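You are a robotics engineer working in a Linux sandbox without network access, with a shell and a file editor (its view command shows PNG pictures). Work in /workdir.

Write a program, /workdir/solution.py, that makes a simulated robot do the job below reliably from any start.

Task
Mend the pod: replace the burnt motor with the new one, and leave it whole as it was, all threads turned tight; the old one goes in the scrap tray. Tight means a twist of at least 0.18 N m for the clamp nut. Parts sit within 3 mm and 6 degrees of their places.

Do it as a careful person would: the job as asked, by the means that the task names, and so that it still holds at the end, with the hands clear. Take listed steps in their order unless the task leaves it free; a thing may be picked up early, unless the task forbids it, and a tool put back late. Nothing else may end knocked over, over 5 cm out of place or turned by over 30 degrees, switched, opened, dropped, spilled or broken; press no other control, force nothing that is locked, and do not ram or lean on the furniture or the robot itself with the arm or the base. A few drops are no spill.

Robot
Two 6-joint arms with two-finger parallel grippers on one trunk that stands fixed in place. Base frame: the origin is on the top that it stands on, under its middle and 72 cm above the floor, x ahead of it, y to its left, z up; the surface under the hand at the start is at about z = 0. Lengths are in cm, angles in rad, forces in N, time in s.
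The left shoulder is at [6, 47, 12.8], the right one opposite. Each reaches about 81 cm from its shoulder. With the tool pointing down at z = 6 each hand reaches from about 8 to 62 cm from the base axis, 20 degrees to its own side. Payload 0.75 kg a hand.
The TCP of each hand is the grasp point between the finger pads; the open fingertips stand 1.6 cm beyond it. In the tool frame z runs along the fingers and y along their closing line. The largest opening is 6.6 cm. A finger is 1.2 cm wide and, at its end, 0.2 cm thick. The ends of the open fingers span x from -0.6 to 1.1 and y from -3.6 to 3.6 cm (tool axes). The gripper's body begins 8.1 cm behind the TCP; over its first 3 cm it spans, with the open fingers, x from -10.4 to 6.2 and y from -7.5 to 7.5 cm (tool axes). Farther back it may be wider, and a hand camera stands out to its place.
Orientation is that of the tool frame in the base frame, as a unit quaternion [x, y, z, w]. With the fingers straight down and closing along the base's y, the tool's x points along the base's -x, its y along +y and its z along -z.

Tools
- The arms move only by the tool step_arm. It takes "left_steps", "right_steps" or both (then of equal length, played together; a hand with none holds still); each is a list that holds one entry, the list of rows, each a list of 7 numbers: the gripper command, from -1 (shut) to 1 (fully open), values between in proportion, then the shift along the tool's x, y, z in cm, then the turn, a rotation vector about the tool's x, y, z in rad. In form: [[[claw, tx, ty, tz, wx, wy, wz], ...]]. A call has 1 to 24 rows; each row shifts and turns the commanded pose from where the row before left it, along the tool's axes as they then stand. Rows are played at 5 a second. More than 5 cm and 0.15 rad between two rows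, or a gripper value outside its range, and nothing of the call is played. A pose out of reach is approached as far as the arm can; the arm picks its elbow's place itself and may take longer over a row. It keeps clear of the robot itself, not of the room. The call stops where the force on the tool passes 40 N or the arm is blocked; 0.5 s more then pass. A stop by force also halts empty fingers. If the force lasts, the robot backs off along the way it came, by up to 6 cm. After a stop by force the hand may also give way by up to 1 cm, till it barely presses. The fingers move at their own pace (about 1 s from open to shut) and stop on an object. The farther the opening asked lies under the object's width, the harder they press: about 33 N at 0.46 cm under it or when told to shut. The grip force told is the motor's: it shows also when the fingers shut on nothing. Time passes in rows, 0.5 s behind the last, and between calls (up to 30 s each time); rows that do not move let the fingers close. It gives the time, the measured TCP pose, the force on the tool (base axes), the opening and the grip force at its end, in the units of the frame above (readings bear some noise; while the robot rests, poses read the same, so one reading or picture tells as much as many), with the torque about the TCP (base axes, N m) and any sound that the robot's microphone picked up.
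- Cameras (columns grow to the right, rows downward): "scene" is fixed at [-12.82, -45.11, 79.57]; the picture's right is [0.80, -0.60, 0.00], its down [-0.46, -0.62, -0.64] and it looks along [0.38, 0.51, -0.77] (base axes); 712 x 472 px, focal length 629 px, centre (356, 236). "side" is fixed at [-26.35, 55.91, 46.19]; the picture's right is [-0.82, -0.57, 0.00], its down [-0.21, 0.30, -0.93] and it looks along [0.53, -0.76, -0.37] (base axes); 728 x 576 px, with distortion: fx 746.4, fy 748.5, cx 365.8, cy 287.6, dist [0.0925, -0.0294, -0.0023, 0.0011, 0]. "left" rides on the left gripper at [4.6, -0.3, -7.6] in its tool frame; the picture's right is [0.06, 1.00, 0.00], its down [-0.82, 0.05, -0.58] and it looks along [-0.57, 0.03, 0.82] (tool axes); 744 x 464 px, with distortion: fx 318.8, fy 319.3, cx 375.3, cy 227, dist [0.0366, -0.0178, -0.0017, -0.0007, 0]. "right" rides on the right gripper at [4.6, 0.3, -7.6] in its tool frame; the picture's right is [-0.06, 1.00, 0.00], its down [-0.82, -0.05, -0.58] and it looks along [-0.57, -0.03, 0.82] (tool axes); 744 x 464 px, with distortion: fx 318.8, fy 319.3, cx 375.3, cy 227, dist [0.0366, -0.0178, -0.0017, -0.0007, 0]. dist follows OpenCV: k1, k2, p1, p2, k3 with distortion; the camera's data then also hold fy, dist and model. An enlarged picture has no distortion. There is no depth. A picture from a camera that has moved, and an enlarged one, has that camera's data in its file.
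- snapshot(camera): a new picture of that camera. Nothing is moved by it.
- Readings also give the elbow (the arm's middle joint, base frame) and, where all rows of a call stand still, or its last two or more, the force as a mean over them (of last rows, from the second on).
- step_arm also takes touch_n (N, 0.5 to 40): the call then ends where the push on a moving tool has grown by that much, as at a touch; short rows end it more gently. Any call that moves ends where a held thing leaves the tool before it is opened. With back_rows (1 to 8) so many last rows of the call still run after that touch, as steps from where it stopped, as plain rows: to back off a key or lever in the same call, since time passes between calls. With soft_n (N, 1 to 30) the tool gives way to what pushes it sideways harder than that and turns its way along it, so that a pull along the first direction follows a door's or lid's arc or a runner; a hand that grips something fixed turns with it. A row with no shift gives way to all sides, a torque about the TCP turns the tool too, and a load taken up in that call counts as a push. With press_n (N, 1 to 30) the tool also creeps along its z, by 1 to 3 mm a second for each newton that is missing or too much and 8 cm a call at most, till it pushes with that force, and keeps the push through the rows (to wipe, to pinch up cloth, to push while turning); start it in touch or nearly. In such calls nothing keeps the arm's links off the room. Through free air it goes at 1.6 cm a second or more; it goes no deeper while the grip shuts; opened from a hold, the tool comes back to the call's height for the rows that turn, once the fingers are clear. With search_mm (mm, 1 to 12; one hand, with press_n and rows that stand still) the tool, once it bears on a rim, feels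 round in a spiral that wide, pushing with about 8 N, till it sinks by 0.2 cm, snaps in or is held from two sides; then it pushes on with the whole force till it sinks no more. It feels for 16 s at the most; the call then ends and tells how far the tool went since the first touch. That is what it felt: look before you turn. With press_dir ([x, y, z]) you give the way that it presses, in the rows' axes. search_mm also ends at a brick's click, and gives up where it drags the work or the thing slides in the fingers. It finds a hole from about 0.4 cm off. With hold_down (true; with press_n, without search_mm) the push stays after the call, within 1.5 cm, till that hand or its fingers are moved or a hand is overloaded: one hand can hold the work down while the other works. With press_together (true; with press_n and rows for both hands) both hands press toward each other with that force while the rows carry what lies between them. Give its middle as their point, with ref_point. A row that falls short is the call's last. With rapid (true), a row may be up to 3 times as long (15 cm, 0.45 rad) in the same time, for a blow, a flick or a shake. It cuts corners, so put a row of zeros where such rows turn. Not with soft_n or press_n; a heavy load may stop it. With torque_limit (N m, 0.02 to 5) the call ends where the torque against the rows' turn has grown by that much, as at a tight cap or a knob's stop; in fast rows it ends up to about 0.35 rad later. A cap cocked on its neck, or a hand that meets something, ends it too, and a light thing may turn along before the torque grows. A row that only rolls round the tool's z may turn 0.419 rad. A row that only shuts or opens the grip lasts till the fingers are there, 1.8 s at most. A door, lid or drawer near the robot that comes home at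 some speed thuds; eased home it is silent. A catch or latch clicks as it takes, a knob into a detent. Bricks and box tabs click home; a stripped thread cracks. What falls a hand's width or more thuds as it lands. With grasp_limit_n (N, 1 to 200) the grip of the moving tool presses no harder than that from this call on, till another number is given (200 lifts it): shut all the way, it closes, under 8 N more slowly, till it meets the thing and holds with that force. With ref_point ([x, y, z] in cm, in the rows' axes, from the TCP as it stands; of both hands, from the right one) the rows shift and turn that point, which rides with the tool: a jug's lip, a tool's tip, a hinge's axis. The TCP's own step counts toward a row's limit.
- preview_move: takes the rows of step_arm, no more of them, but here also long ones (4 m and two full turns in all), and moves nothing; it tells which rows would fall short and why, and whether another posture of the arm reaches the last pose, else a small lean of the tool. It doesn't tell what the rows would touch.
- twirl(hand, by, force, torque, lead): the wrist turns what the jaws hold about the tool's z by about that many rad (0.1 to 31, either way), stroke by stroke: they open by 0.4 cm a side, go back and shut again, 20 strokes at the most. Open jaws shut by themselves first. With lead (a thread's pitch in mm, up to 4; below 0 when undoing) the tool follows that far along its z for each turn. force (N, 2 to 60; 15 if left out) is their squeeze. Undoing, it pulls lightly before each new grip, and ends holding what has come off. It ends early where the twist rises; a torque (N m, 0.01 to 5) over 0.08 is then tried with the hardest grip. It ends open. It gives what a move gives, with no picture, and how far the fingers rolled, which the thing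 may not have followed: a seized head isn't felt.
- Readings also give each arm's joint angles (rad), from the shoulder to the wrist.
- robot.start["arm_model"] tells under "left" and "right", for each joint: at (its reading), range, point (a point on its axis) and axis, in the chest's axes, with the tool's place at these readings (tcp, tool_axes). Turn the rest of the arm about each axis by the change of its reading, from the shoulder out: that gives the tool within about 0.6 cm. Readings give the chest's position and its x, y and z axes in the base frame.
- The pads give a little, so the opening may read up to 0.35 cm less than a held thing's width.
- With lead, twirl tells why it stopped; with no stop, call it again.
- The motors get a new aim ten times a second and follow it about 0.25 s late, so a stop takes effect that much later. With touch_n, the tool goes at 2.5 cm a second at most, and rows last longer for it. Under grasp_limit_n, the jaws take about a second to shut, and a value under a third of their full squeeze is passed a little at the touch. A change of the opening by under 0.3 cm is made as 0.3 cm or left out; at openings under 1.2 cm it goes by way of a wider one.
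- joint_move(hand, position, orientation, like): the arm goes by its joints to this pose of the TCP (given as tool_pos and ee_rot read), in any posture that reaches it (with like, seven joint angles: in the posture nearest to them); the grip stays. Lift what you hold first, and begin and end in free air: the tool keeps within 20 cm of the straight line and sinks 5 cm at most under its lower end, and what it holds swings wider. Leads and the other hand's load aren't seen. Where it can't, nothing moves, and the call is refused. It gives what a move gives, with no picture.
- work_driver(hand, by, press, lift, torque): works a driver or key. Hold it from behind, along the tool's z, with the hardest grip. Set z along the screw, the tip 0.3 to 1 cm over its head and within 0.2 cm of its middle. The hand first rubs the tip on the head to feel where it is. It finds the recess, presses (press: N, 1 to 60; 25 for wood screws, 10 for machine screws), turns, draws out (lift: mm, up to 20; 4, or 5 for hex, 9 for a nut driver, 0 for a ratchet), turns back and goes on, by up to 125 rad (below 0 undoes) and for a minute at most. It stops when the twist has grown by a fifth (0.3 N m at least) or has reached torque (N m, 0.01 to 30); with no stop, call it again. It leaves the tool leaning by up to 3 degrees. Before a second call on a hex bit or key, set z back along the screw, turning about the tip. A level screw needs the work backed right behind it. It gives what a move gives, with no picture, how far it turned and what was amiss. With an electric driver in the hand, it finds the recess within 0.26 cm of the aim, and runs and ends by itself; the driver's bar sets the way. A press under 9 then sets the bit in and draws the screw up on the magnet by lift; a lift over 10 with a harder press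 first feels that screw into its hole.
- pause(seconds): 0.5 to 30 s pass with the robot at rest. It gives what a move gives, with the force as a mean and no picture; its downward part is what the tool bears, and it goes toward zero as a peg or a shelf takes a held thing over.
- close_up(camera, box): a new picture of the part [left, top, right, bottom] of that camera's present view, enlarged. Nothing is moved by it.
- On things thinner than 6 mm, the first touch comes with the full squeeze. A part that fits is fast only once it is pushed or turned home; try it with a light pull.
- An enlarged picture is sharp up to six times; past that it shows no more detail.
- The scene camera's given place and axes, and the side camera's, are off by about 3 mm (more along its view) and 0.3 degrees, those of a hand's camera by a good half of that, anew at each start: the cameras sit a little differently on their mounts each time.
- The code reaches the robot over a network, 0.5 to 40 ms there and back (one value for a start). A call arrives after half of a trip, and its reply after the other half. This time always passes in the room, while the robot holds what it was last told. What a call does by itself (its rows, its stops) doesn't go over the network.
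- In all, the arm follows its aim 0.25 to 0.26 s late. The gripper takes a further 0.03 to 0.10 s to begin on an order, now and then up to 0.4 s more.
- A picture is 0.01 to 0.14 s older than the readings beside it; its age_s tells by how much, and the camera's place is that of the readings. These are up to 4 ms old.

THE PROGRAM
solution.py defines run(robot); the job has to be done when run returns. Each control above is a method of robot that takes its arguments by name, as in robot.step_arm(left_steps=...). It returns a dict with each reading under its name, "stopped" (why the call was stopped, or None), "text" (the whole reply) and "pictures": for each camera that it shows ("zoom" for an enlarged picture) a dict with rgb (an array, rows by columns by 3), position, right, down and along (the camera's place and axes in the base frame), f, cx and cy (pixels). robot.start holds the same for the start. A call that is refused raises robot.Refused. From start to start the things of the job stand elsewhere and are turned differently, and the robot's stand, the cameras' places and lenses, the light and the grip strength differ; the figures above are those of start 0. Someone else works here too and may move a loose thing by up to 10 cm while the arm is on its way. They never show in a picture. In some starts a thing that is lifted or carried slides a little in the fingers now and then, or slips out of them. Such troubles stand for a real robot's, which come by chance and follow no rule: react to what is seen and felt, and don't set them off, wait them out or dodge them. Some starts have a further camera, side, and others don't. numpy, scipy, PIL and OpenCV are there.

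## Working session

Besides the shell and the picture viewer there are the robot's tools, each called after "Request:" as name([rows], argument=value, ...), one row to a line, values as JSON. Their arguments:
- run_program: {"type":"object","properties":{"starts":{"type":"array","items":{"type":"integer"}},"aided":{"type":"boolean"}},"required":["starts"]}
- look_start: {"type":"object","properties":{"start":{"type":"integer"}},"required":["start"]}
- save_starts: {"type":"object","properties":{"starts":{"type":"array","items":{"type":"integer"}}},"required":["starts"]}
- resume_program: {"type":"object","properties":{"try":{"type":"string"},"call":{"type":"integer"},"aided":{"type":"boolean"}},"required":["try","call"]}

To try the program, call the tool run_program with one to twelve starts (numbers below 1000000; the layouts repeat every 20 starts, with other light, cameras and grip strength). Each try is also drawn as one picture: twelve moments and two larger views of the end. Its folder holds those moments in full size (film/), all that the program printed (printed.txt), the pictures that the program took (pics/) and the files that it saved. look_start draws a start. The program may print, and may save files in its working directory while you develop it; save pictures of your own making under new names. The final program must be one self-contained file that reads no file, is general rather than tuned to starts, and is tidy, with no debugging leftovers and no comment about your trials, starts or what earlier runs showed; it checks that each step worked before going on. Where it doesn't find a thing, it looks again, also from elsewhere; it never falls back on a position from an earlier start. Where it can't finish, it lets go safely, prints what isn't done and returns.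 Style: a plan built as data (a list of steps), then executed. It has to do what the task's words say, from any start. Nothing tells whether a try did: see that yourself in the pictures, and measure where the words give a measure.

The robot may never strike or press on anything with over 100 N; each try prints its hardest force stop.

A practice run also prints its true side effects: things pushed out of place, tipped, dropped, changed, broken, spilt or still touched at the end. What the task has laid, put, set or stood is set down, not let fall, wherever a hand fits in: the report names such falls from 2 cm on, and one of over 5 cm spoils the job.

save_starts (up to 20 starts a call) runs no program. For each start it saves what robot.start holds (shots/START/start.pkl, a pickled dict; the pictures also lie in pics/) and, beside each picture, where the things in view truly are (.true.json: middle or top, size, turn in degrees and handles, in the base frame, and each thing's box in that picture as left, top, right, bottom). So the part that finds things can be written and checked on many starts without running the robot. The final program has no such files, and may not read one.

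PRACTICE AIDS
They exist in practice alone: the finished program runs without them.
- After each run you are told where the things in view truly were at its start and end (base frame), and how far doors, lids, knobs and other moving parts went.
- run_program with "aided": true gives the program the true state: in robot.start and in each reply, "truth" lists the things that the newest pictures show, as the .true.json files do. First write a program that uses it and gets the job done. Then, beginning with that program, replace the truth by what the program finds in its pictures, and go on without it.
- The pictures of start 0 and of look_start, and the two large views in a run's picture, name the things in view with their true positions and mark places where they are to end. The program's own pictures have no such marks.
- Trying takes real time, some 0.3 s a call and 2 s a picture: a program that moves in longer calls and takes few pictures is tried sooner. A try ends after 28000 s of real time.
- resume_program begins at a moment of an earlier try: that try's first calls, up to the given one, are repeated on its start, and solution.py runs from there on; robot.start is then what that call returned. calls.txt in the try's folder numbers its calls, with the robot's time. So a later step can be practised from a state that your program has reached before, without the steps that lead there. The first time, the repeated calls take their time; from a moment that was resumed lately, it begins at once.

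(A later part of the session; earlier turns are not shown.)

```bash
cd /workdir && cat src/f_job.py
```

```text
# ---------------------------------------------------------------- the job

Grip = namedtuple("Grip", "tool width cost")


def pinch(at, spin, roll, lean, depth):
    """The tool's pose with the fingertips at a point or deeper, turned from straight down by angles in degrees."""
    return pose(at, Rotation.from_euler("ZXY", (spin, roll, lean), True).as_rotvec()) @ DOWN @ pose((0, 0, depth) - FINGERTIPS)


NUT_WIDTH = 2.54
MOTOR_GRIPS = [Grip(pinch((0, along, 1.1), spin, roll, lean, 0.25 if roll else 0.5), 2.8,
                    abs(lean) / 40 + abs(along + 0.6) / 3 + (spin < 0) / 2 + abs(roll) / 20)
               for spin, along, roll, lean in product((90, -90), (-1.35, -1.0, -0.6), range(-160, 181, 20), range(-30, 31, 10))
               if not (roll and lean)]
# The ways to hold each part, in its own frame.
GRIPS = {
    "nut": [Grip(pinch((0, 0, 0.75), spin, 0, lean, (lean / 100) ** 2), NUT_WIDTH, abs(lean) / 40)
            for spin, lean in product(range(0, 360, 15), range(-80, 81, 20))]
    + [Grip(pinch((0, 0, 0.75), spin, roll, 0, 0.5), 1.5, 3) for spin, roll in product(range(0, 360, 15), (90, -90))],
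    "clamp": [Grip(pinch((along, 0, 0.3 if along else 0.78), spin, 0, lean, 0), 2.0, spin / 100 + abs(lean) / 40 + abs(along))
              for spin, lean, along in product((0, 180), range(-100, 101, 20), (0, 2.2, -2.2))]
    + [Grip(pinch((0, 0, 0.7), spin, roll, lean, 0.3), 1.4, 3 + abs(lean) / 40)
       for spin, roll, lean in product((0, 180), (90, -90), range(-60, 61, 20))]
    + [Grip(pinch((0, 0, 0.55), spin, roll, 0, 0), 2.0, 6) for spin, roll in product((0, 180), (179, -179))],
    "burnt motor": MOTOR_GRIPS, "new motor": MOTOR_GRIPS}
# Heights over its seat at which a part is looked at and lined up on its way down.
STAGES = {"nut": (1.9, 1.15), "clamp": (2.5, 1.75), "new motor": (2.7, 1.4)}
# Where each hand looks from when it searches the board: x, y to its own side, and how far it is turned inward.
SWEEP = [(24, 24, 0.0), (22, 8, 0.3), (30, 12, 1.6), (36, 16, 2.4), (36, 24, -1.2)]
TCP = np.zeros(3)
STROKE = 2.9
SQUEEZE = 30


def suits(name, tool):
    """Whether a part in this grip can be put in its place. The camera has to see the new motor from its cap's end."""
    return lean_of(tool) < 0.69 and abs(tool[2, 1]) < 0.2 and (name != "new motor" or tool[1, 0] < 0)


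def rests(name, tool, opening):
    """How a part in this grip can be put on the mat: upright, or else tipped as little as the hand allows."""
    mat, empty, axis = Cluster([(MAT, flat(0, 0, MAT_HEIGHT))]), hand(opening), np.cross(UP, tool[:3, 2])
    for tip in np.unique(np.maximum(lean_of(tool) - np.arange(0.3, 1.4, 0.15), 0)):
        rest = resting(name, pose(turn=axis * tip / max(norm(axis), 1e-6)))
        if mat.clearance(empty, rest @ tool) > -0.1:
            yield rest


class Job:
    def __init__(self, robot):
        self.robot, self.bench = robot, Bench()
        self.places = self.bench.places
        self.arms = [Arm(robot, side) for side in ("left", "right")]
        self.fixed_cameras = [camera for camera in ("scene", "side") if camera in robot.start["pictures"]]
        self.busy = list(self.arms)
        self.missing = set()
        self.doubts = {name: [] for name in SHAPES}
        self.failed_grips, self.failed_spots = [], []
        self.rounds = cycle((0, 0.7, -0.7))

    # ---- finding things

    def outlooks(self):
        """Views of the board: first as things stand, then with the arms out of the way, then from over each part of it."""
        for parked, camera in product((False, True), self.fixed_cameras):
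            if parked:
                self.withdraw()
            view = View(self.robot.snapshot(camera=camera)["pictures"][camera], camera)
            self.bench.note_board(view)
            yield view
        for arm, (x, y, yaw) in product(self.arms, SWEEP):
            side = np.sign(arm.shoulder[1])
            self.travel(arm, flat(x, side * y, MAT_HEIGHT + 14, -side * yaw) @ DOWN)
            view = self.look(arm)
            self.bench.note_board(view)
            yield view

    def circle(self, where):
        """Views from over a place, to three sides; each round is turned another way."""
        arm = self.nearer_arm(where)
        self.meet_pod(arm)
        point = where[:2, 3] * max(1, (TRUNK + 2) / norm(where[:2, 3]))
        first = np.arctan2(*arm.outward(where)[1::-1]) + next(self.rounds)
        for turn in (0, 2.1, -2.1):
            self.travel(arm, arm.leaned(flat(*point, MAT_HEIGHT + 11, first + turn) @ DOWN))
            arm.grip(FULL_OPENING)
            yield self.look(arm)

    def enlarged(self, view, point):
        """A close-up about a point, where the view is too coarse there for a small part."""
        zoom = min(22 / view.scale(point), 5.5)
        if zoom < 1.7:
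            return view
        corner = np.clip(view.pixels(place(inv(view.pose), point)) - view.size / zoom / 2, 0, view.size * (1 - 1 / zoom))
        box = [int(value) for value in (*corner, *corner + view.size / zoom)]
        closer = View(self.robot.close_up(camera=view.camera, box=box)["pictures"]["zoom"], view.camera)
        closer.pose, closer.foreground = view.pose, view.foreground
        return closer

    def likeliest(self, name, fits, least):
        """The best fit, if it is good enough. It counts less where it is like a pose that has proved wrong."""
        def worth(fit):
            doubts = sum(norm(fit.where[:3, 3] - wrong[:3, 3]) < 1.5 and abs(tilt_of(fit.where) - tilt_of(wrong)) < 0.5
                         for wrong in self.doubts[name])
            return fit.share * (fit.count > 30) - 0.12 * min(doubts, 2)

        best = max(fits, key=worth, default=Fit(np.eye(4)))
        return best if worth(best) > least else None

    def seek(self, name, views, astray):
        """A thing's fit to one of some views, or None. A part that went astray may also be seated or have fallen."""
        glimpses, fits = [], []
        for view in views:
            for middle in self.bench.candidates(view, name):
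                glimpses.append((self.enlarged(view, middle) if name in SEATS else view, name, middle))
                fits.append(self.bench.spot(*glimpses[-1]))
            if astray:
                fits.append(self.bench.spot_seated(view, name))
            print('   spot', name, view.camera, 'p%s' % self.robot.pic, ['%.2f/%d' % (fit.share, fit.count) for fit in fits])  #dbg
            if best := self.likeliest(name, fits, 0.92 if name == "clamp" else 0.8):
                return best
        if astray:
            fits += [fit for glimpse in glimpses for fit in self.bench.spot_fallen(*glimpse)]
        return self.likeliest(name, fits, 0.6)

    def locate(self, name):
        """Finds a thing. A part that went astray is first sought where it was last, and has to be seen from close by."""
        astray = name in SEATS and name in self.missing
        fit = astray and self.seek(name, self.circle(self.places[name]), True)
        views = self.outlooks()
        while not fit:
            if not (view := next(views, None)):
                raise Trouble(f"the {name} wasn't found")
            fit = self.seek(name, [view], astray)
            if astray and fit:
                fit = self.seek(name, self.circle(fit.where), True)
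        self.places[name] = usual(name, fit, self.places[name]) if astray else fit.where
        self.missing.discard(name)
        print('   LOCATE', name, (inv(self.places['pod']) @ self.places[name])[:3, 3], 'yaw %.0f tilt %.0f' % tuple(np.degrees([yaw_of(self.places[name]), tilt_of(self.places[name])])), self.robot.true(name))  #dbg

    # ---- looking from close by

    def look(self, arm):
        """Takes a picture by a hand's camera. Where the pod shows, it tells where the hand truly is."""
        view, pod = arm.picture(), self.places.get("pod")
        if pod is None:
            return view
        if arm.held:
            self.places[arm.held] = arm.pose @ arm.load
        tries = [([pod], 12, 1)]
        if norm(arm.pose[:2, 3] - pod[:2, 3]) < 9 or not arm.calibrated:
            tries.append(([pod @ flat(0, 0, z, yaw) for z in (-0.7, 0, 0.7) for yaw in (-0.07, 0, 0.07)], 48, 3))
        for guesses, reach, tried in tries:
            fit = match(view, POD, guesses, (0.7, 0.7, 0.7, 0.03, 0.03, 0.03), self.bench.bodies("pod"), reach, tried)
            if fit.share > 0.6 and fit.count > 110:
                arm.correct(pod @ inv(fit.where) @ arm.pose)
                view.pose, view.anchored = arm.pose @ arm.mount, True
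                break
        self.robot.keep(pose=view.pose, mount=arm.mount, opening=arm.opening, places=dict(self.places), held=arm.held, board=self.bench.board)  #dbg
        print('   look p%d %s %.2f/%d' % (self.robot.pic, arm.side[0], fit.share, fit.count), 'tcp', (inv(pod) @ arm.pose)[:3, 3], 'yaw %.0f' % np.degrees(yaw_of(arm.pose @ DOWN)), 'err', arm.error[:3], np.degrees(arm.error[3:]), 'w', arm.opening)  #dbg
        return view

    def sight(self, arm, name, guess, slack):
        """Looks for a thing near a guessed pose, or in the fingers; tells whether it is there and notes just where."""
        view = self.look(arm)
        guess = arm.pose @ arm.load if guess is None else guess
        fit = match(view, SHAPES[name], [guess], slack, self.bench.bodies(name), 9 if slack is SEATED else 36, 3)
        self.robot.keep(part=(name, fit.where), guess=guess, slack=slack)  #dbg
        print('   sight', name, '%.2f/%d' % (fit.share, fit.count), 'moved', fit.where[:3, 3] - guess[:3, 3], np.degrees(turn_of(fit.where @ inv(guess))), 'in pod', (inv(self.places['pod']) @ fit.where)[:3, 3], np.degrees(turn_of(inv(self.places['pod']) @ fit.where)), '|', self.robot.true(name))  #dbg
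        if fit.share < (0.6 if name in ("clamp", "tray") else 0.45) or fit.count < 25:
            return False
        self.places[name] = fit.where
        return True

    def expect(self, arm, name, guess, slack):
        if not self.sight(arm, name, guess, slack):
            self.miss(name, "isn't seen where it should be")

    def miss(self, name, how):
        self.missing.add(name)
        self.doubts[name].append(self.places[name])
        raise Trouble(f"the {name} {how}")

    def sight_load(self, arm):
        """Sees how a part sits in the fingers, where it may have slid; gives its pose."""
        if self.sight(arm, arm.held, None, HELD):
            arm.load = inv(arm.pose) @ self.places[arm.held]
        return arm.pose @ arm.load

    # ---- moving

    def nearer_arm(self, where):
        return min(self.arms, key=lambda arm: arm.distance(where))

    def travel(self, arm, goal):
        """Goes to the lowest clear pose over a goal, and on the way no higher than the things there ask."""
        for other in self.busy[:]:
            if other is not arm:
                self.park(other)
        self.busy = [arm]
        self.cross(arm, goal, 1.5)

    def cross(self, arm, goal, pace):
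        things, outfit, room = self.bench.obstacles(arm.held), arm.outfit(), 1.2 if arm.held else 2.0
        self.rise(arm)
        way = arm.way(arm.leaned(raised(goal, clear_height(things, outfit, goal, room))), pace)
        levels = np.array([where[2, 3] for where in way])
        needed = levels + [clear_height(things, outfit, where, room) for where in way]
        needed = np.minimum(np.maximum.accumulate(needed), np.maximum.accumulate(needed[::-1])[::-1])
        arm.follow([arm.leaned(raised(where, lift)) for where, lift in zip(way, needed - levels)])
        print('   travel off', arm.off(way[-1]))  #dbg

    def rise(self, arm):
        """Goes up till the hand and what it holds are clear of everything; where it is tight, by feel."""
        things, outfit, way = self.bench.obstacles(arm.held), arm.outfit(), UP if arm.held else retreat(arm.pose)
        tight = min(clear_height(things, outfit, arm.pose, 0.45, way), 1.5)
        if tight > 0 and not arm.glide(raised(arm.pose, tight, way), push=14, way=way):
            raise Trouble(f"the {arm.side} hand is held down")
        height = clear_height(things, outfit, arm.pose, 1.2 if arm.held else 2.0)
        if height > 0.4:
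            arm.move(arm.leaned(raised(arm.pose, height)), 0.3)
            print('   rise', round(height, 2), arm.reading('contact_force'))  #dbg

    def carry(self, arm, goal):
        """Brings the held part to over a goal, low and round the pod rather than over it."""
        tool = goal @ inv(arm.load)
        halfway = goal @ pose(turn=gap(goal, arm.pose @ arm.load)[3:] / 2)
        vias = (pose((*point - goal[:2, 3], MAT_HEIGHT + 1 - goal[2, 3])) @ halfway @ inv(arm.load)
                for point in self.bench.detours(arm.held, arm.pose[:2, 3], goal[:2, 3]) if norm(point) > TRUNK)
        for via in islice((via for via in vias if arm.reaches(arm.leaned(via))), 1):
            print('   via', (inv(self.places['pod']) @ via)[:3, 3])  #dbg
            self.travel(arm, via)
        self.travel(arm, tool)

    def park(self, arm):
        if arm.held:
            self.lay_aside(arm)
        self.cross(arm, flat(26, np.sign(arm.shoulder[1]) * 30, 24) @ DOWN, 2.0)
        self.busy.remove(arm)

    def meet_pod(self, arm):
        """An arm's first errand: it learns how its camera sits and how far off its readings are."""
        if not arm.calibrated:
            pod = self.places["pod"]
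            outward = arm.outward(pod)[:2]
            point = arm.shoulder[:2] + outward * min(arm.distance(pod) - 3, 50)
            self.travel(arm, flat(*point, MAT_HEIGHT + 11, np.arctan2(*outward[::-1])) @ DOWN)
            self.look(arm)
            arm.calibrate()

    # ---- handling parts

    def choose_grip(self, name, start, through):
        """An arm and a grip that take a part from a pose, and if asked right through to its destination; or None."""
        ends = [start, self.bench.destination(name, start)] if through else [start]
        things, options = self.bench.obstacles(name), []
        hands = {width: (hand(width + 0.8), hand(width)) for width in {grip.width for grip in GRIPS[name]}}
        for grip in GRIPS[name]:
            tools, (opened, shut) = [end @ grip.tool for end in ends], hands[grip.width]
            if lean_of(tools[0]) > 0.8 or (through and not suits(name, grip.tool)) or things.clearance(shut, tools[0]) < -0.25:
                continue
            room = min(things.clearance(opened, raised(tool, height, retreat(tool))) for tool in tools for height in (0, 2))
            tip = 0 if lean_of(grip.tool) < 0.55 else next(map(tilt_of, rests(name, grip.tool, grip.width + 0.4)), np.pi)
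            cost = (grip.cost - 3 * min(room, 0.3) + 10 * max(0.15 - room, 0) + 4 * max(lean_of(tools[0]) - 0.55, 0)
                    + 4 * tip + sum(norm(gap(tools[0], failed)[3:]) < 0.3 for failed in self.failed_grips))
            for arm in self.arms * bool(room > (0.15 if through else -0.2)):
                reach = max(arm.distance(tool @ WRIST) for tool in tools)
< truncated lines 270-284 >
...)
        seated, goal = self.bench.is_seated(name), self.places[name] @ grip.tool
        self.travel(arm, goal)
        arm.grip(grip.width + 0.8)
        way = retreat(goal)
        entry = clear_height(Cluster([(SHAPES[name], self.places[name])]), arm.outfit(), goal, 0.6, way)
        for height in (entry + 1, entry):
            if seated and name == "burnt motor":
                self.look(arm)
            else:
                self.expect(arm, name, self.rested(name), SEATED if seated else LYING if tilt_of(self.places[name]) < 0.1 else HELD)
            goal = self.rested(name) @ grip.tool
            arm.settle(raised(goal, height, way), 0.07, 0.3)
        self.failed_grips.append(goal)
        self.missing.add(name)
        if not arm.glide(goal, way=way) and arm.off(goal) @ way > 0.3:
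            self.miss(name, "leaves the fingers no way down")
        arm.settle(goal, 0.08, 0.3)
        print('   settled', arm.off(goal))  #dbg
        arm.grip(0, SQUEEZE)
        if not -0.1 < grip.width - arm.opening < (0.8 if "motor" in name else 0.4):
            self.miss(name, "isn't what the fingers hold")
        arm.held, arm.load = name, inv(arm.pose) @ self.places[name]
        self.failed_grips.clear()
        self.doubts[name].clear()
        self.missing.discard(name)
        return arm

    def rested(self, name):
        return levelled(self.places[name]) if tilt_of(self.places[name]) < 0.1 else self.places[name]

    def let_go(self, arm):
        name, arm.held = arm.held, None
        self.places[name] = arm.pose @ arm.load
        arm.grip(arm.opening + 0.9)

    def goal(self, arm):
        return self.bench.destination(arm.held, arm.pose @ arm.load)

    def fetch(self, name):
        """Takes a part so that it can go to its destination; till it does, it is set down again and taken anew."""
        for _ in range(5):
            arm = self.take(name)
            tool = self.goal(arm) @ inv(arm.load)
            room = self.bench.obstacles(name).clearance(hand(arm.opening + 0.5), tool)
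            if suits(name, inv(arm.load)) and room > -0.15 and arm.reaches(tool):
                return arm
            self.lay_aside(arm)
        raise Trouble(f"no hand can bring the {name} to its place")

    def landings(self, arm):
        """Where a hand can set its part down on the mat: as upright as can be, with room, near, and well within reach."""
        name, tool, goal = arm.held, inv(arm.load), self.goal(arm)
        things, empty, points = self.bench.obstacles(name), hand(arm.opening + 0.5), self.bench.spots()
        reaches = np.array([norm(points - each.shoulder[:2]) for each in (arm, self.nearer_arm(goal))])
        costs = (np.mean([norm(points - end[:2, 3]) for end in (arm.pose, goal)], 0)
                 + 2 * np.maximum(TRUNK + 9 - norm(points), 0) + 2 * np.abs(reaches - 41).max(0).clip(5)
                 + 20 * sum(norm(points - spot) < 8 for spot in self.failed_spots))
        turns = np.radians(np.arange(-135, 181, 45))
        costs = np.add.outer(costs - costs.min(), 4 * np.abs(turns))
        order = np.column_stack(np.unravel_index(np.argsort(costs, None), costs.shape))
        for rest, room in product(rests(name, tool, arm.opening + 0.5), (3.5, 1.8)):
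            yaw = yaw_of(arm.pose @ inv(rest @ tool))
            spots = (flat(*points[k], 0, yaw + turns[j]) @ rest for k, j in order if costs[k, j] < 60 / room)
            yield from (spot for spot in self.bench.free(name, spots, room)
                        if things.clearance(empty, raised(spot @ tool, 0.6)) > 0.4 and arm.reaches(spot @ tool))

    def lay_aside(self, arm):
        """Sets the held part down on the mat, if it can be at a spot where it can be taken the right way, or a better one."""
        def promising(spot):
            choice = self.choose_grip(arm.held, spot, tilt_of(spot) < 0.1)
            return choice and lean_of(choice[1].tool) < max(0.55, lean_of(inv(arm.load)) - 0.3)

        spots = self.landings(arm)
        if (first := next(spots, None)) is None:
            raise Trouble(f"there is no room for the {arm.held}")
        spot = next(filter(promising, chain([first], islice(spots, 60))), first)
        self.failed_spots.append(spot[:2, 3])
        self.set_down(arm, spot)
        self.failed_spots.clear()

    def set_down(self, arm, goal):
        name = arm.held
        print('  set down', name, (inv(self.places['pod']) @ goal)[:3, 3], 'tilt %.0f lean %.0f' % tuple(np.degrees([tilt_of(goal), lean_of(goal @ inv(arm.load))])))  #dbg
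        self.carry(arm, goal)
        self.sight_load(arm)
        arm.settle(raised(goal, 1) @ inv(arm.load), 0.25, 0.4)
        arm.glide(raised(goal, -1.5) @ inv(arm.load), arm.load[:3, 3])
        self.let_go(arm)
        if tilt_of(goal) < 0.1:
            self.expect(arm, name, levelled(self.places[name]), LYING)
        else:
            self.missing.add(name)
            self.recover()

    def insert(self, name):
        """Lines a part up over its place in the pod and lowers it; where it lands on a rim, it is lined up anew."""
        arm = self.fetch(name)
        seat = self.goal(arm)
        self.carry(arm, seat)
        self.sight_load(arm)
        for height in STAGES[name]:
            for _ in range(3):
                arm.settle(raised(seat, height) @ inv(arm.load), 0.04, 0.2, arm.load[:3, 3])
                if norm(self.sight_load(arm)[:2, 3] - seat[:2, 3]) < 0.06:
                    break
        for attempt in range(5):
            arm.glide(raised(seat, -0.8) @ inv(arm.load), arm.load[:3, 3], 9)
            off = self.sight_load(arm)[:3, 3] - seat[:3, 3]
            if off[2] < (0.5 if name == "new motor" and attempt > 1 else 0.15):
                self.let_go(arm)
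                self.expect(arm, name, seat, SEATED)
                return
            print('   blocked', off)  #dbg
            beyond = pose(np.r_[-0.3 * off[:2], off[2] + 0.2]) @ seat
            arm.settle(beyond @ inv(arm.load), 0.04, 0.15, arm.load[:3, 3])
        self.lay_aside(arm)
        self.miss(name, "doesn't go down into its place")

    def recover(self):
        """After a trouble: frees the empty hand and finds what is missing."""
        for arm in self.busy:
            if arm.held:
                self.places[arm.held] = arm.pose @ arm.load
            if arm.held and arm.opening < 1.0:
                print('   SLIP', arm.held, (inv(self.places['pod']) @ arm.pose @ arm.load)[:3, 3])  #dbg
                self.missing.add(arm.held)
                arm.held = None
            if arm.held == "nut" and self.nut_on_stud():
                arm.held = None
            if not arm.held:
                if arm.claw == -1:
                    arm.grip(arm.opening + 0.9)
                self.rise(arm)
        for name in sorted(self.missing):
            self.locate(name)

    # ---- the nut

    def nut_height(self):
        return self.places["nut"][2, 3] - self.bench.seat("nut")[2, 3]

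    def nut_on_stud(self):
        nut = self.places["nut"]
        return norm(nut[:2, 3] - self.bench.seat("nut")[:2, 3]) < 0.5 and self.nut_height() < THREAD + 0.3 and tilt_of(nut) < 0.2

    def over_stud(self, arm):
        """The tool's pose for turning the nut: the fingertips have to pass over the clamp's hump."""
        height = max(1.12, self.nut_height() + 0.85) + FINGERTIPS[2]
        return raised(flat(*self.bench.seat("nut")[:3, 3], yaw_of(arm.pose @ DOWN)), height) @ DOWN

    def go_to_stud(self):
        """The arm that stands upright at the stud with open fingers; where none does, the nearer one goes there."""
        arm = self.nearer_arm(self.bench.seat("nut"))
        if arm.claw == -1 and not arm.held:
            arm.grip(NUT_WIDTH + 0.9)
        if norm(arm.off(self.over_stud(arm), TCP)) > 1.2 or lean_of(arm.pose) > 0.1:
            self.meet_pod(arm)
            self.travel(arm, self.over_stud(arm))
            arm.grip(NUT_WIDTH + 0.9)
            self.look(arm)
            arm.settle(raised(self.over_stud(arm), 0.9), 0.07, 0.3, TCP)
        return arm

    def regrip(self, arm, roll, force):
        """Lets go of the nut, turns the wrist to this angle, sees how high the nut stands and takes hold again."""
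        arm.held = None
        arm.grip(NUT_WIDTH + 0.9)
        clear = raised(self.over_stud(arm), np.clip(0.35 - self.nut_height(), 0, 0.3))
        if arm.off(clear, TCP)[2] < -0.12 or norm(arm.off(clear, TCP)[:2]) > 0.25:
            arm.settle(clear, 0.1, 0.1, TCP)
        if arm.roll(roll, torque_limit=0.15):
            raise Trouble("the open fingers met something by the nut")
        self.expect(arm, "nut", raised(self.bench.seat("nut"), self.nut_height()), SEATED)
        arm.settle(self.over_stud(arm), 0.09, 0.1, TCP)
        arm.grip(0, force)
        if abs(arm.opening - NUT_WIDTH + 0.1) > 0.3:
            raise Trouble("the fingers didn't get hold of the nut")

    def lifts_off(self, arm):
        """Lifts the nut by a few millimetres; tells whether it comes without the pod, which only stands in its blocks."""
        start, error, top = arm.pose, arm.error, raised(self.bench.seat("nut"), THREAD)
        arm.grip(0, SQUEEZE)
        arm.held, arm.load = "nut", inv(start) @ top
        arm.glide(raised(start, 0.55), TCP, 7)
        if self.look(arm).anchored and self.sight_load(arm)[2, 3] > top[2, 3] + 0.25:
            return True
        arm.error, arm.held, self.places["nut"] = error, None, top
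        arm.glide(start, TCP)
        return False

    # ---- the steps

    def survey(self):
        for name in ("pod", "tray", "new motor"):
            self.locate(name)
            self.places.update({part: self.bench.seat(part) for part in ("nut", "clamp", "burnt motor")})
        arm = self.nearer_arm(self.bench.seat("nut"))
        arm.calibrated = False
        self.meet_pod(arm)
        if not self.look(arm).anchored:
            self.miss("pod", "isn't seen from close by")

    def unscrew(self, name):
        if not self.nut_on_stud():
            return
        arm, high = self.go_to_stud(), 0
        for _ in range(14):
            self.regrip(arm, STROKE, 200 if self.nut_height() < 0.15 else 20)
            high += self.nut_height() > THREAD - 0.17
            if arm.roll(-STROKE, torque_limit=0.9):
                raise Trouble(f"the {name} doesn't turn")
            print('   stroke', arm.off(self.over_stud(arm), np.zeros(3)), arm.reading('contact_force'), arm.reading('wrist_torque'), arm.opening)  #dbg
            if high >= 2 and self.lifts_off(arm):
                self.rise(arm)
                arm.roll(0)
                self.sight_load(arm)
                return
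        raise Trouble(f"the {name} doesn't come off")

    def put_aside(self, name):
        if self.places[name][2, 3] > MAT_HEIGHT + 0.3 or any(arm.held == name for arm in self.arms):
            self.lay_aside(self.take(name))

    def scrap(self, name):
        def in_tray():
            spot = place(inv(self.places["tray"]) @ self.places[name], (0, 0, 1.1))
            return np.all(np.abs(spot) < (4, 5, 1.9)) and not any(arm.held for arm in self.arms)

        if not in_tray():
            arm = self.fetch(name)
            self.carry(arm, self.goal(arm))
            self.expect(arm, "tray", self.places["tray"], LYING)
            self.set_down(arm, self.goal(arm))
        if not in_tray():
            raise Trouble(f"the {name} isn't in the tray")

    def fit(self, name):
        if not self.bench.is_seated(name) or any(arm.held == name for arm in self.arms):
            self.insert(name)
        if not self.bench.is_seated(name):
            raise Trouble(f"the {name} doesn't sit in its place")

    def screw_on(self, name):
        if not self.nut_on_stud():
            self.insert(name)
        arm = self.go_to_stud()
        for _ in range(14):
            self.regrip(arm, -STROKE, 12)
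            if self.nut_height() > THREAD - 0.12:
                arm.glide(raised(arm.pose, -0.4), TCP, 4)
            stopped = arm.roll(STROKE, 0.3 if self.nut_height() > 0.2 else 0.12, torque_limit=0.12)
            print('   stroke', stopped, arm.joints[5], arm.off(self.over_stud(arm), np.zeros(3)), arm.reading('contact_force'), arm.reading('wrist_torque'), arm.opening)  #dbg
            if stopped and self.nut_height() < 0.2:
                return
        raise Trouble(f"the {name} doesn't run down")

    def tighten(self, name):
        """Turns the nut on in small steps till the twist, less the wrist's own friction, has stayed well over the mark."""
        arm, twist, tight = self.go_to_stud(), 0.1, 0
        arm.settle(raised(self.over_stud(arm), 0.3), 0.1, 0.1, TCP)
        arm.roll(-2.7)
        arm.roll(-2.6)
        friction = np.clip(arm.reading("wrist_torque")[2], 0, 0.05)
        print('   friction', arm.reading("wrist_torque"))  #dbg
        self.regrip(arm, -2.5, 200)
        while tight < 25 and arm.joints[5] < 2.5:
            arm.roll(arm.aim[5] + (0.1 if twist < 0.08 else 0.02))
            twist = arm.reading("wrist_torque")[2] - friction
            tight += (twist > 0.21) + 8 * (twist > 0.3)
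            print('   tight', arm.joints[5], round(arm.aim[5], 3), arm.reading('contact_force'), arm.reading('wrist_torque'), arm.opening, self.robot.true(name))  #dbg
        arm.roll(arm.joints[5])
        arm.grip(NUT_WIDTH + 0.9)
        self.expect(arm, name, self.bench.seat(name), SEATED)
        if tight < 25 or not self.bench.is_seated(name):
            raise Trouble(f"the {name} isn't tight")

    def withdraw(self):
        for arm in self.busy[:]:
            self.park(arm)

    def attempt(self, title, step, *things):
        """Does a step, and after a trouble does it again; tells whether it worked."""
        for number in range(8):
            try:
                if number:
                    self.recover()
                step(self, *things)
                return True
            except (Trouble, self.robot.Refused, np.linalg.LinAlgError) as trouble:
                print(f"Trouble: {title}: {trouble}")
        return False


PLAN = [
    ("find the pod, the tray and the new motor", Job.survey),
    ("unscrew the clamp nut", Job.unscrew, "nut"),
    ("put the clamp nut aside", Job.put_aside, "nut"),
    ("take the clamp off", Job.put_aside, "clamp"),
    ("lay the burnt motor in the scrap tray", Job.scrap, "burnt motor"),
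    ("fit the new motor", Job.fit, "new motor"),
    ("fit the clamp", Job.fit, "clamp"),
    ("screw the clamp nut on", Job.screw_on, "nut"),
    ("tighten the clamp nut", Job.tighten, "nut"),
    ("take the hands away", Job.withdraw),
]


def run(robot):
    robot = Spy(robot)  #dbg
    job = Job(robot)
    for number, step in enumerate(PLAN):
        robot.checkpoint(job, number, step[0])  #dbg
        if not job.attempt(*step):
            print("Not done:", "; ".join(title for title, *_ in PLAN[number:-1]))
            job.missing.clear()
            job.attempt(*PLAN[-1])
            return
    print("Done.")
```

```bash
cd /workdir && sed -n 266,288p src/f_job.py; cat src/d_arm.py
```

```text
            cost = (grip.cost - 3 * min(room, 0.3) + 10 * max(0.15 - room, 0) + 4 * max(lean_of(tools[0]) - 0.55, 0)
                    + 4 * tip + sum(norm(gap(tools[0], failed)[3:]) < 0.3 for failed in self.failed_grips))
            for arm in self.arms * bool(room > (0.15 if through else -0.2)):
                reach = max(arm.distance(tool @ WRIST) for tool in tools)
                effort = max(reach - 48, 0) / 8 + (arm not in self.busy) / 3 + norm(gap(arm.pose, tools[0])[3:]) / 20
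                options.append((cost + effort, arm, grip))
        options.sort(key=lambda option: option[0])
        return next(((arm, grip) for _, arm, grip in options if all(arm.reaches(end @ grip.tool) for end in ends)), None)

    def take(self, name):
        """Takes a part up, if it can be in a grip that also serves at its destination; gives the arm that holds it."""
        if holder := next((arm for arm in self.arms if arm.held == name), None):
            return holder
        choice = self.choose_grip(name, self.places[name], True) or self.choose_grip(name, self.places[name], False)
        if not choice:
            self.miss(name, "lies where no hand can get at it")
        arm, grip = choice
        print('  take', name, arm.side, 'width', grip.width, 'cost %.2f' % grip.cost, 'lean %.0f askew %.0f' % tuple(np.degrees([lean_of(self.places[name] @ grip.tool), lean_of(grip.tool)])))  #dbg
        self.meet_pod(arm)
        seated, goal = self.bench.is_seated(name), self.places[name] @ grip.tool
        self.travel(arm, goal)
        arm.grip(grip.width + 0.8)
        way = retreat(goal)

# ---------------------------------------------------------------- the arms

JOINTS = [0, 1, 3, 4, 5, 6]
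FULL_OPENING = 6.6
FINGERTIPS = np.array([0.39, 0, 1.57])
WRIST = pose((0, 0, -20))
TRUNK = 19.5
SPARE = np.array([0.1, 0.1, 0.1, 0.1, 0.1, 0.3])
MOUNTS = {"left": pose((4.655, -0.285, -7.605), (-0.4900, -0.4614, 1.4595)),
          "right": pose((4.655, 0.285, -7.605), (-0.4688, -0.4978, 1.5744))}


class Trouble(Exception):
    """A step didn't work as it should."""


def hand(opening, *load):
    return Cluster([(fingers(opening) + PALM, np.eye(4)), *load])


class Arm:
    """One arm. Its poses are true ones: the readings, corrected by what its camera has seen."""

    def __init__(self, robot, side):
        self.robot, self.side = robot, side
        model = robot.start["arm_model"][side]
        self.home, self.limits, self.pivots, self.axes = (
            np.array(model[key], float)[JOINTS] for key in ("at", "range", "point", "axis"))
        # The last joint is counted about the tool's z on either arm.
        self.senses = np.r_[np.ones(5), np.sign(self.axes[5] @ model["tool_axes"][2])]
        self.axes *= (self.senses / norm(self.axes))[:, None]
        self.home, self.limits = self.home * self.senses, np.sort(self.limits * self.senses[:, None])
        self.tool = pose(model["tcp"], Rotation.from_matrix(np.transpose(model["tool_axes"])).as_rotvec())
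        self.chest = pose(robot.start["chest position"],
                          Rotation.from_matrix(np.transpose(robot.start["chest axes"])).as_rotvec())
        self.shoulder = place(self.chest, self.pivots[1])
        self.mount, self.calibrated = MOUNTS[side], False
        self.error = np.zeros(6)
        self.claw = 1.0
        self.held, self.load = None, None
        self.note(robot.start)
        self.aim = self.joints

    def note(self, reply):
        self.reply = reply
        self.read = pose(self.reading("tool_pos"), Rotation.from_quat(self.reading("ee_rot")).as_rotvec())
        self.joints = self.reading("joint angles")[JOINTS] * self.senses
        self.opening = float(self.reading("grip_width"))

    def reading(self, name):
        return np.array(self.reply[f"{self.side}_{name}"], float)

    @property
    def pose(self):
        return self.shifted(self.read, self.error)

    @property
    def band(self):
        """How far each joint's aim has to lead before its friction lets it move."""
        return np.array([0.002, 0.0004 * self.distance(self.read), 0.006, 0.003, 0.003, 0.003])

    def distance(self, where):
        return norm(where[:2, 3] - self.shoulder[:2])

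    def outward(self, where):
        return np.r_[where[:2, 3] - self.shoulder[:2], 0] / self.distance(where)

    @staticmethod
    def shifted(where, error):
        result = pose(turn=error[3:]) @ where
        result[:3, 3] = where[:3, 3] + error[:3]
        return result

    def correct(self, true_pose):
        self.error = np.r_[true_pose[:3, 3] - self.read[:3, 3], turn_of(true_pose @ inv(self.read))]

    def forward(self, joints):
        """The tool's pose at these joint angles, and how it changes with each."""
        link, pivots, axes = self.chest, [], []
        for pivot, axis, angle in zip(self.pivots, self.axes, joints - self.home):
            pivots.append(place(link, pivot))
            axes.append(link[:3, :3] @ axis)
            hinge = pose(turn=axis * angle)
            hinge[:3, 3] = pivot - hinge[:3, :3] @ pivot
            link = link @ hinge
        tool = link @ self.tool
        return tool, np.vstack([np.cross(axes, tool[:3, 3] - pivots).T, np.transpose(axes)])

    def posture(self, goal, near=None, margin=0.0):
        """The joint angles for a true pose, or None where it is out of reach."""
        aim = self.forward(self.joints)[0] @ inv(self.read) @ self.shifted(goal, -self.error)
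        joints, weights = self.joints if near is None else near, np.array([1, 1, 1, 20, 20, 20])
        for _ in range(40):
            tool, slopes = self.forward(joints)
            miss = np.r_[aim[:3, 3] - tool[:3, 3], turn_of(aim @ inv(tool))] * weights
            if norm(miss) < 2e-3:
                joints = np.r_[joints[:5], wrap(joints[5])]
                room = np.minimum(joints - self.limits[:, 0], self.limits[:, 1] - joints)
                return joints if np.all(room > margin) else None
            slopes = slopes * weights[:, None]
            step = np.linalg.solve(slopes.T @ slopes + 0.3 * np.eye(6), slopes.T @ miss)
            joints = joints + step * min(1.0, 0.4 / np.abs(step[:5]).max())
        return None

    def reaches(self, goal):
        """Whether there is reach to spare at a pose and above it, with the wrist well bent and clear of the trunk."""
        wrist = goal @ WRIST
        postures = (self.posture(pose(self.outward(goal) + UP * height) @ goal, margin=SPARE) for height in (4, 0))
        return (norm(wrist[:2, 3]) > TRUNK + 8 * np.sin(lean_of(goal)) and norm(goal[:2, 3]) > TRUNK - 5 and self.distance(wrist) < 60
                and all(joints is not None and abs(joints[3]) < 1.3 and joints[4] > 0.5 for joints in postures))

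    def leaned(self, where):
        """The pose, with the tool leaning outward as far as it takes to get there."""
        for angle in np.arange(0, 0.5, 0.05):
            trial = self.shifted(where, np.r_[0, 0, 0, angle * np.cross(self.outward(where), (0, 0, 1))])
            if self.posture(trial, margin=0.03) is not None:
                return trial
        return where

    def postures(self, poses):
        path = []
        for where in poses:
            path.append(self.posture(where, path[-1] if path else None))
            if path[-1] is None:
                raise Trouble(f"the {self.side} hand can't reach {np.round(where[:3, 3], 1)}")
        return path

    def way(self, goal, pace):
        """True poses along the straight way to a goal, the turn shared out among the joints."""
        start, end = self.joints, self.postures([goal])[0]
        count = int(max(norm(goal[:3, 3] - self.pose[:3, 3]) / pace, abs(end[5] - start[5]) / 0.12)) + 1
        fix, poses = self.read @ inv(self.forward(start)[0]), []
        for share in np.arange(1, count + 1) / count:
            poses.append(self.shifted(fix @ self.forward(start + share * (end - start))[0], self.error))
            poses[-1][:3, 3] = self.pose[:3, 3] + share * (goal[:3, 3] - self.pose[:3, 3])
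        return poses

    def play(self, rows, **options):
        """Plays rows; tells whether they were stopped."""
        for first in range(0, len(rows), 24):
            steps = [[self.claw, *map(float, row)] for row in rows[first:first + 24]]
            try:
                self.note(self.robot.step_arm(**{f"{self.side}_steps": [steps]}, **options))
            except self.robot.Refused as refusal:
                raise Trouble(f"a move was refused: {refusal}") from None
            short = "out of reach" in self.reply["text"]
            if self.reply["stopped"] or short:
                self.aim = self.joints
            if self.held and self.opening < 1.0:
                raise Trouble(f"the {self.held} left the fingers")
            if short:
                raise Trouble(f"the {self.side} hand fell short")
            if self.reply["stopped"]:
                return True
        return False

    def steer(self, aims):
        """Takes the joints' aims through these values. Rows count to 0.01 cm, so what is rounded off is carried on."""
        command, rows = self.forward(self.aim)[0], []
        for aim in aims:
            goal = self.forward(aim)[0]
            step = gap(command, goal)
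            for left in range(int(max(norm(step[:3]) / 4.8, norm(step[3:]) / 0.145)) + 1, 0, -1):
                step = gap(command, goal) / left
                rows.append(np.r_[step[:3].round(2), step[3:].round(4)])
                command = command @ pose(rows[-1][:3], rows[-1][3:])
        if self.play(rows):
            raise Trouble(f"the {self.side} hand met something")
        self.aim = aims[-1]

    def follow(self, poses):
        """Goes through true poses in free air, leading each joint by what its friction holds back."""
        start, path, lead, aims = self.joints, self.postures(poses), self.aim - self.joints, []
        for before, joints in zip([start] + path, path):
            lead = np.where(np.abs(joints - before) > 0.2 * self.band / len(path), np.sign(joints - before) * self.band, lead)
            aims += [joints + lead] if aims else [(self.aim + start + lead) / 2, start + lead, joints + lead]
        self.steer(aims)
        moved, lag = self.joints - start, np.clip(self.aim - self.joints, -self.band, self.band)
        self.aim = self.joints + np.where((np.abs(moved) > 0.004) & (moved * lead > 0), lead, lag)

    def move(self, goal, pace=0.2):
        self.follow(self.way(goal, pace))

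    def off(self, goal, point=FINGERTIPS):
        """How far a point of the tool is from where the goal puts it."""
        return place(self.pose, point) - place(goal, point)

    def slopes(self, point):
        """How a point of the tool moves with each joint."""
        tool, slopes = self.forward(self.joints)
        return slopes[:3] + np.cross(slopes[3:].T, tool[:3, :3] @ point).T

    def nudge(self, step):
        """Changes the joints' aims a little, and slowly, since quick rows shake the arm; tells how far they moved."""
        start, count = self.joints, int(np.abs(step).max() / 0.004) + 1
        self.steer([self.aim + step * (number + 1) / count for number in range(count)])
        return self.joints - start

    def settle(self, goal, level=0.05, height=0.15, point=FINGERTIPS):
        """Brings a point of the tool to within level sideways and height upright of where the goal puts it.

        The last millimetres are left to elbow and wrist, which stick least.
        """
        for _ in range(3):
            shift = self.off(goal, point)
            if norm(shift[:2]) < 0.3 and abs(shift[2]) < max(0.3, height) and norm(gap(self.pose, goal)[3:]) < 0.025:
                break
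            self.move(goal)
        moved = np.zeros(6)
        for _ in range(10):
            shift, roll = self.off(goal, point), gap(self.pose, goal)[5]
            if norm(shift[:2]) < level and abs(shift[2]) < height and abs(roll) < 0.012:
                break
            slopes, step = self.slopes(point), np.zeros(6)
            if abs(shift[2]) > 0.7 * height:
                step[2] = np.clip(-shift[2] / slopes[2, 2], -0.02, 0.02)
            step[3:5] = np.linalg.solve(slopes[:2, 3:5], -shift[:2] - slopes[:2, 2] * step[2])
            step[5] = roll * (abs(roll) > 0.006)
            moved = self.nudge(0.8 * step + 0.0015 * np.sign(step) * ((np.abs(step) > 0.0012) & (moved * step <= 0)))

    def glide(self, goal, point=FINGERTIPS, push=8, way=UP):
        """Goes straight along a way, or against it, to a goal in short steps; tells whether it got there.

        It gives up where it is held back with a force of push, and then takes that push back.
        """
        height = self.off(goal, point) @ way
        sense, count = -np.sign(height), int(abs(height) / 0.25) + 1
        first, last = self.postures([raised(goal, height + sense * 0.25 * steps, way) for steps in (0, count)])
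        step, forces = (last - first) / count, []
        lead = np.where(np.abs(step) > 0.04 * self.band, np.sign(step) * self.band, self.aim - self.joints)
        self.steer([self.aim + (self.joints + lead - self.aim) * share for share in (0.33, 0.67)] + [self.joints + lead])
        for _ in range(count + 7):
            shift = self.off(goal, point)
            aside, left = shift - way * (shift @ way), -sense * shift @ way
            behind = sense * height + left
            forces.append(-sense * self.reading("contact_force") @ way)
            print('      glide off', shift, 'behind %.2f' % behind, 'lag', (self.aim - self.joints) * 1000, self.reading('contact_force'))  #dbg
            if behind > push / 10 or (behind > 0 and forces[-1] > max(push, np.median(forces[:2]) + push - 4)):
                self.nudge(-step * behind / 0.25)
                return False
            if left < 0.08:
                return True
            planned, fix = np.clip(left, 0.12, 0.25), np.zeros(6)
            if norm(aside) > 0.06 and forces[-1] < 6:
                fix[3:5] = -0.5 * np.linalg.solve(self.slopes(point)[:2, 3:5], np.clip(aside[:2], -0.2, 0.2))
            self.nudge(step * planned / 0.25 + fix)
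            height += sense * planned
        return False

    def roll(self, to, pace=0.3, **options):
        """Turns the last joint to an angle; tells whether it was stopped."""
        angle = np.clip(to, *self.limits[5] + (0.1, -0.1)) - self.aim[5]
        count, aim = int(abs(angle) / pace) + 1, self.aim
        stopped = self.play([[0, 0, 0, 0, 0, round(angle / count, 4)]] * count, **options)
        self.aim = np.r_[aim[:5], self.joints[5] if stopped else aim[5] + angle]
        return stopped

    def grip(self, opening, force=200):
        self.claw = float(np.clip(2 * opening / FULL_OPENING - 1, -1, 1))
        self.play([np.zeros(6)] * 2, grasp_limit_n=force)

    def picture(self):
        view = View(self.robot.snapshot(camera=self.side)["pictures"][self.side], self.side)
        view.pose = self.pose @ self.mount
        view.foreground = [(fingers(self.opening), inv(self.mount))]
        return view

    def calibrate(self):
        """Finds how the camera sits on the hand, from where it sees the empty fingers."""
        view = self.picture()
        view.foreground = []
        fit = match(view, fingers(self.opening), [self.pose], (0.2, 0.2, 0.2, 0.002, 0.002, 0.002), [], 21)
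        print('   mount', self.side, gap(self.pose, fit.where), round(fit.share, 2), fit.count)  #dbg
        if fit.share > 0.6:
            self.mount, self.calibrated = inv(fit.where) @ view.pose, True

    def outfit(self):
        """The hand, with what it holds, as a cluster in the tool's frame."""
        return hand(self.opening, *[(SHAPES[self.held], self.load)] if self.held else [])
```

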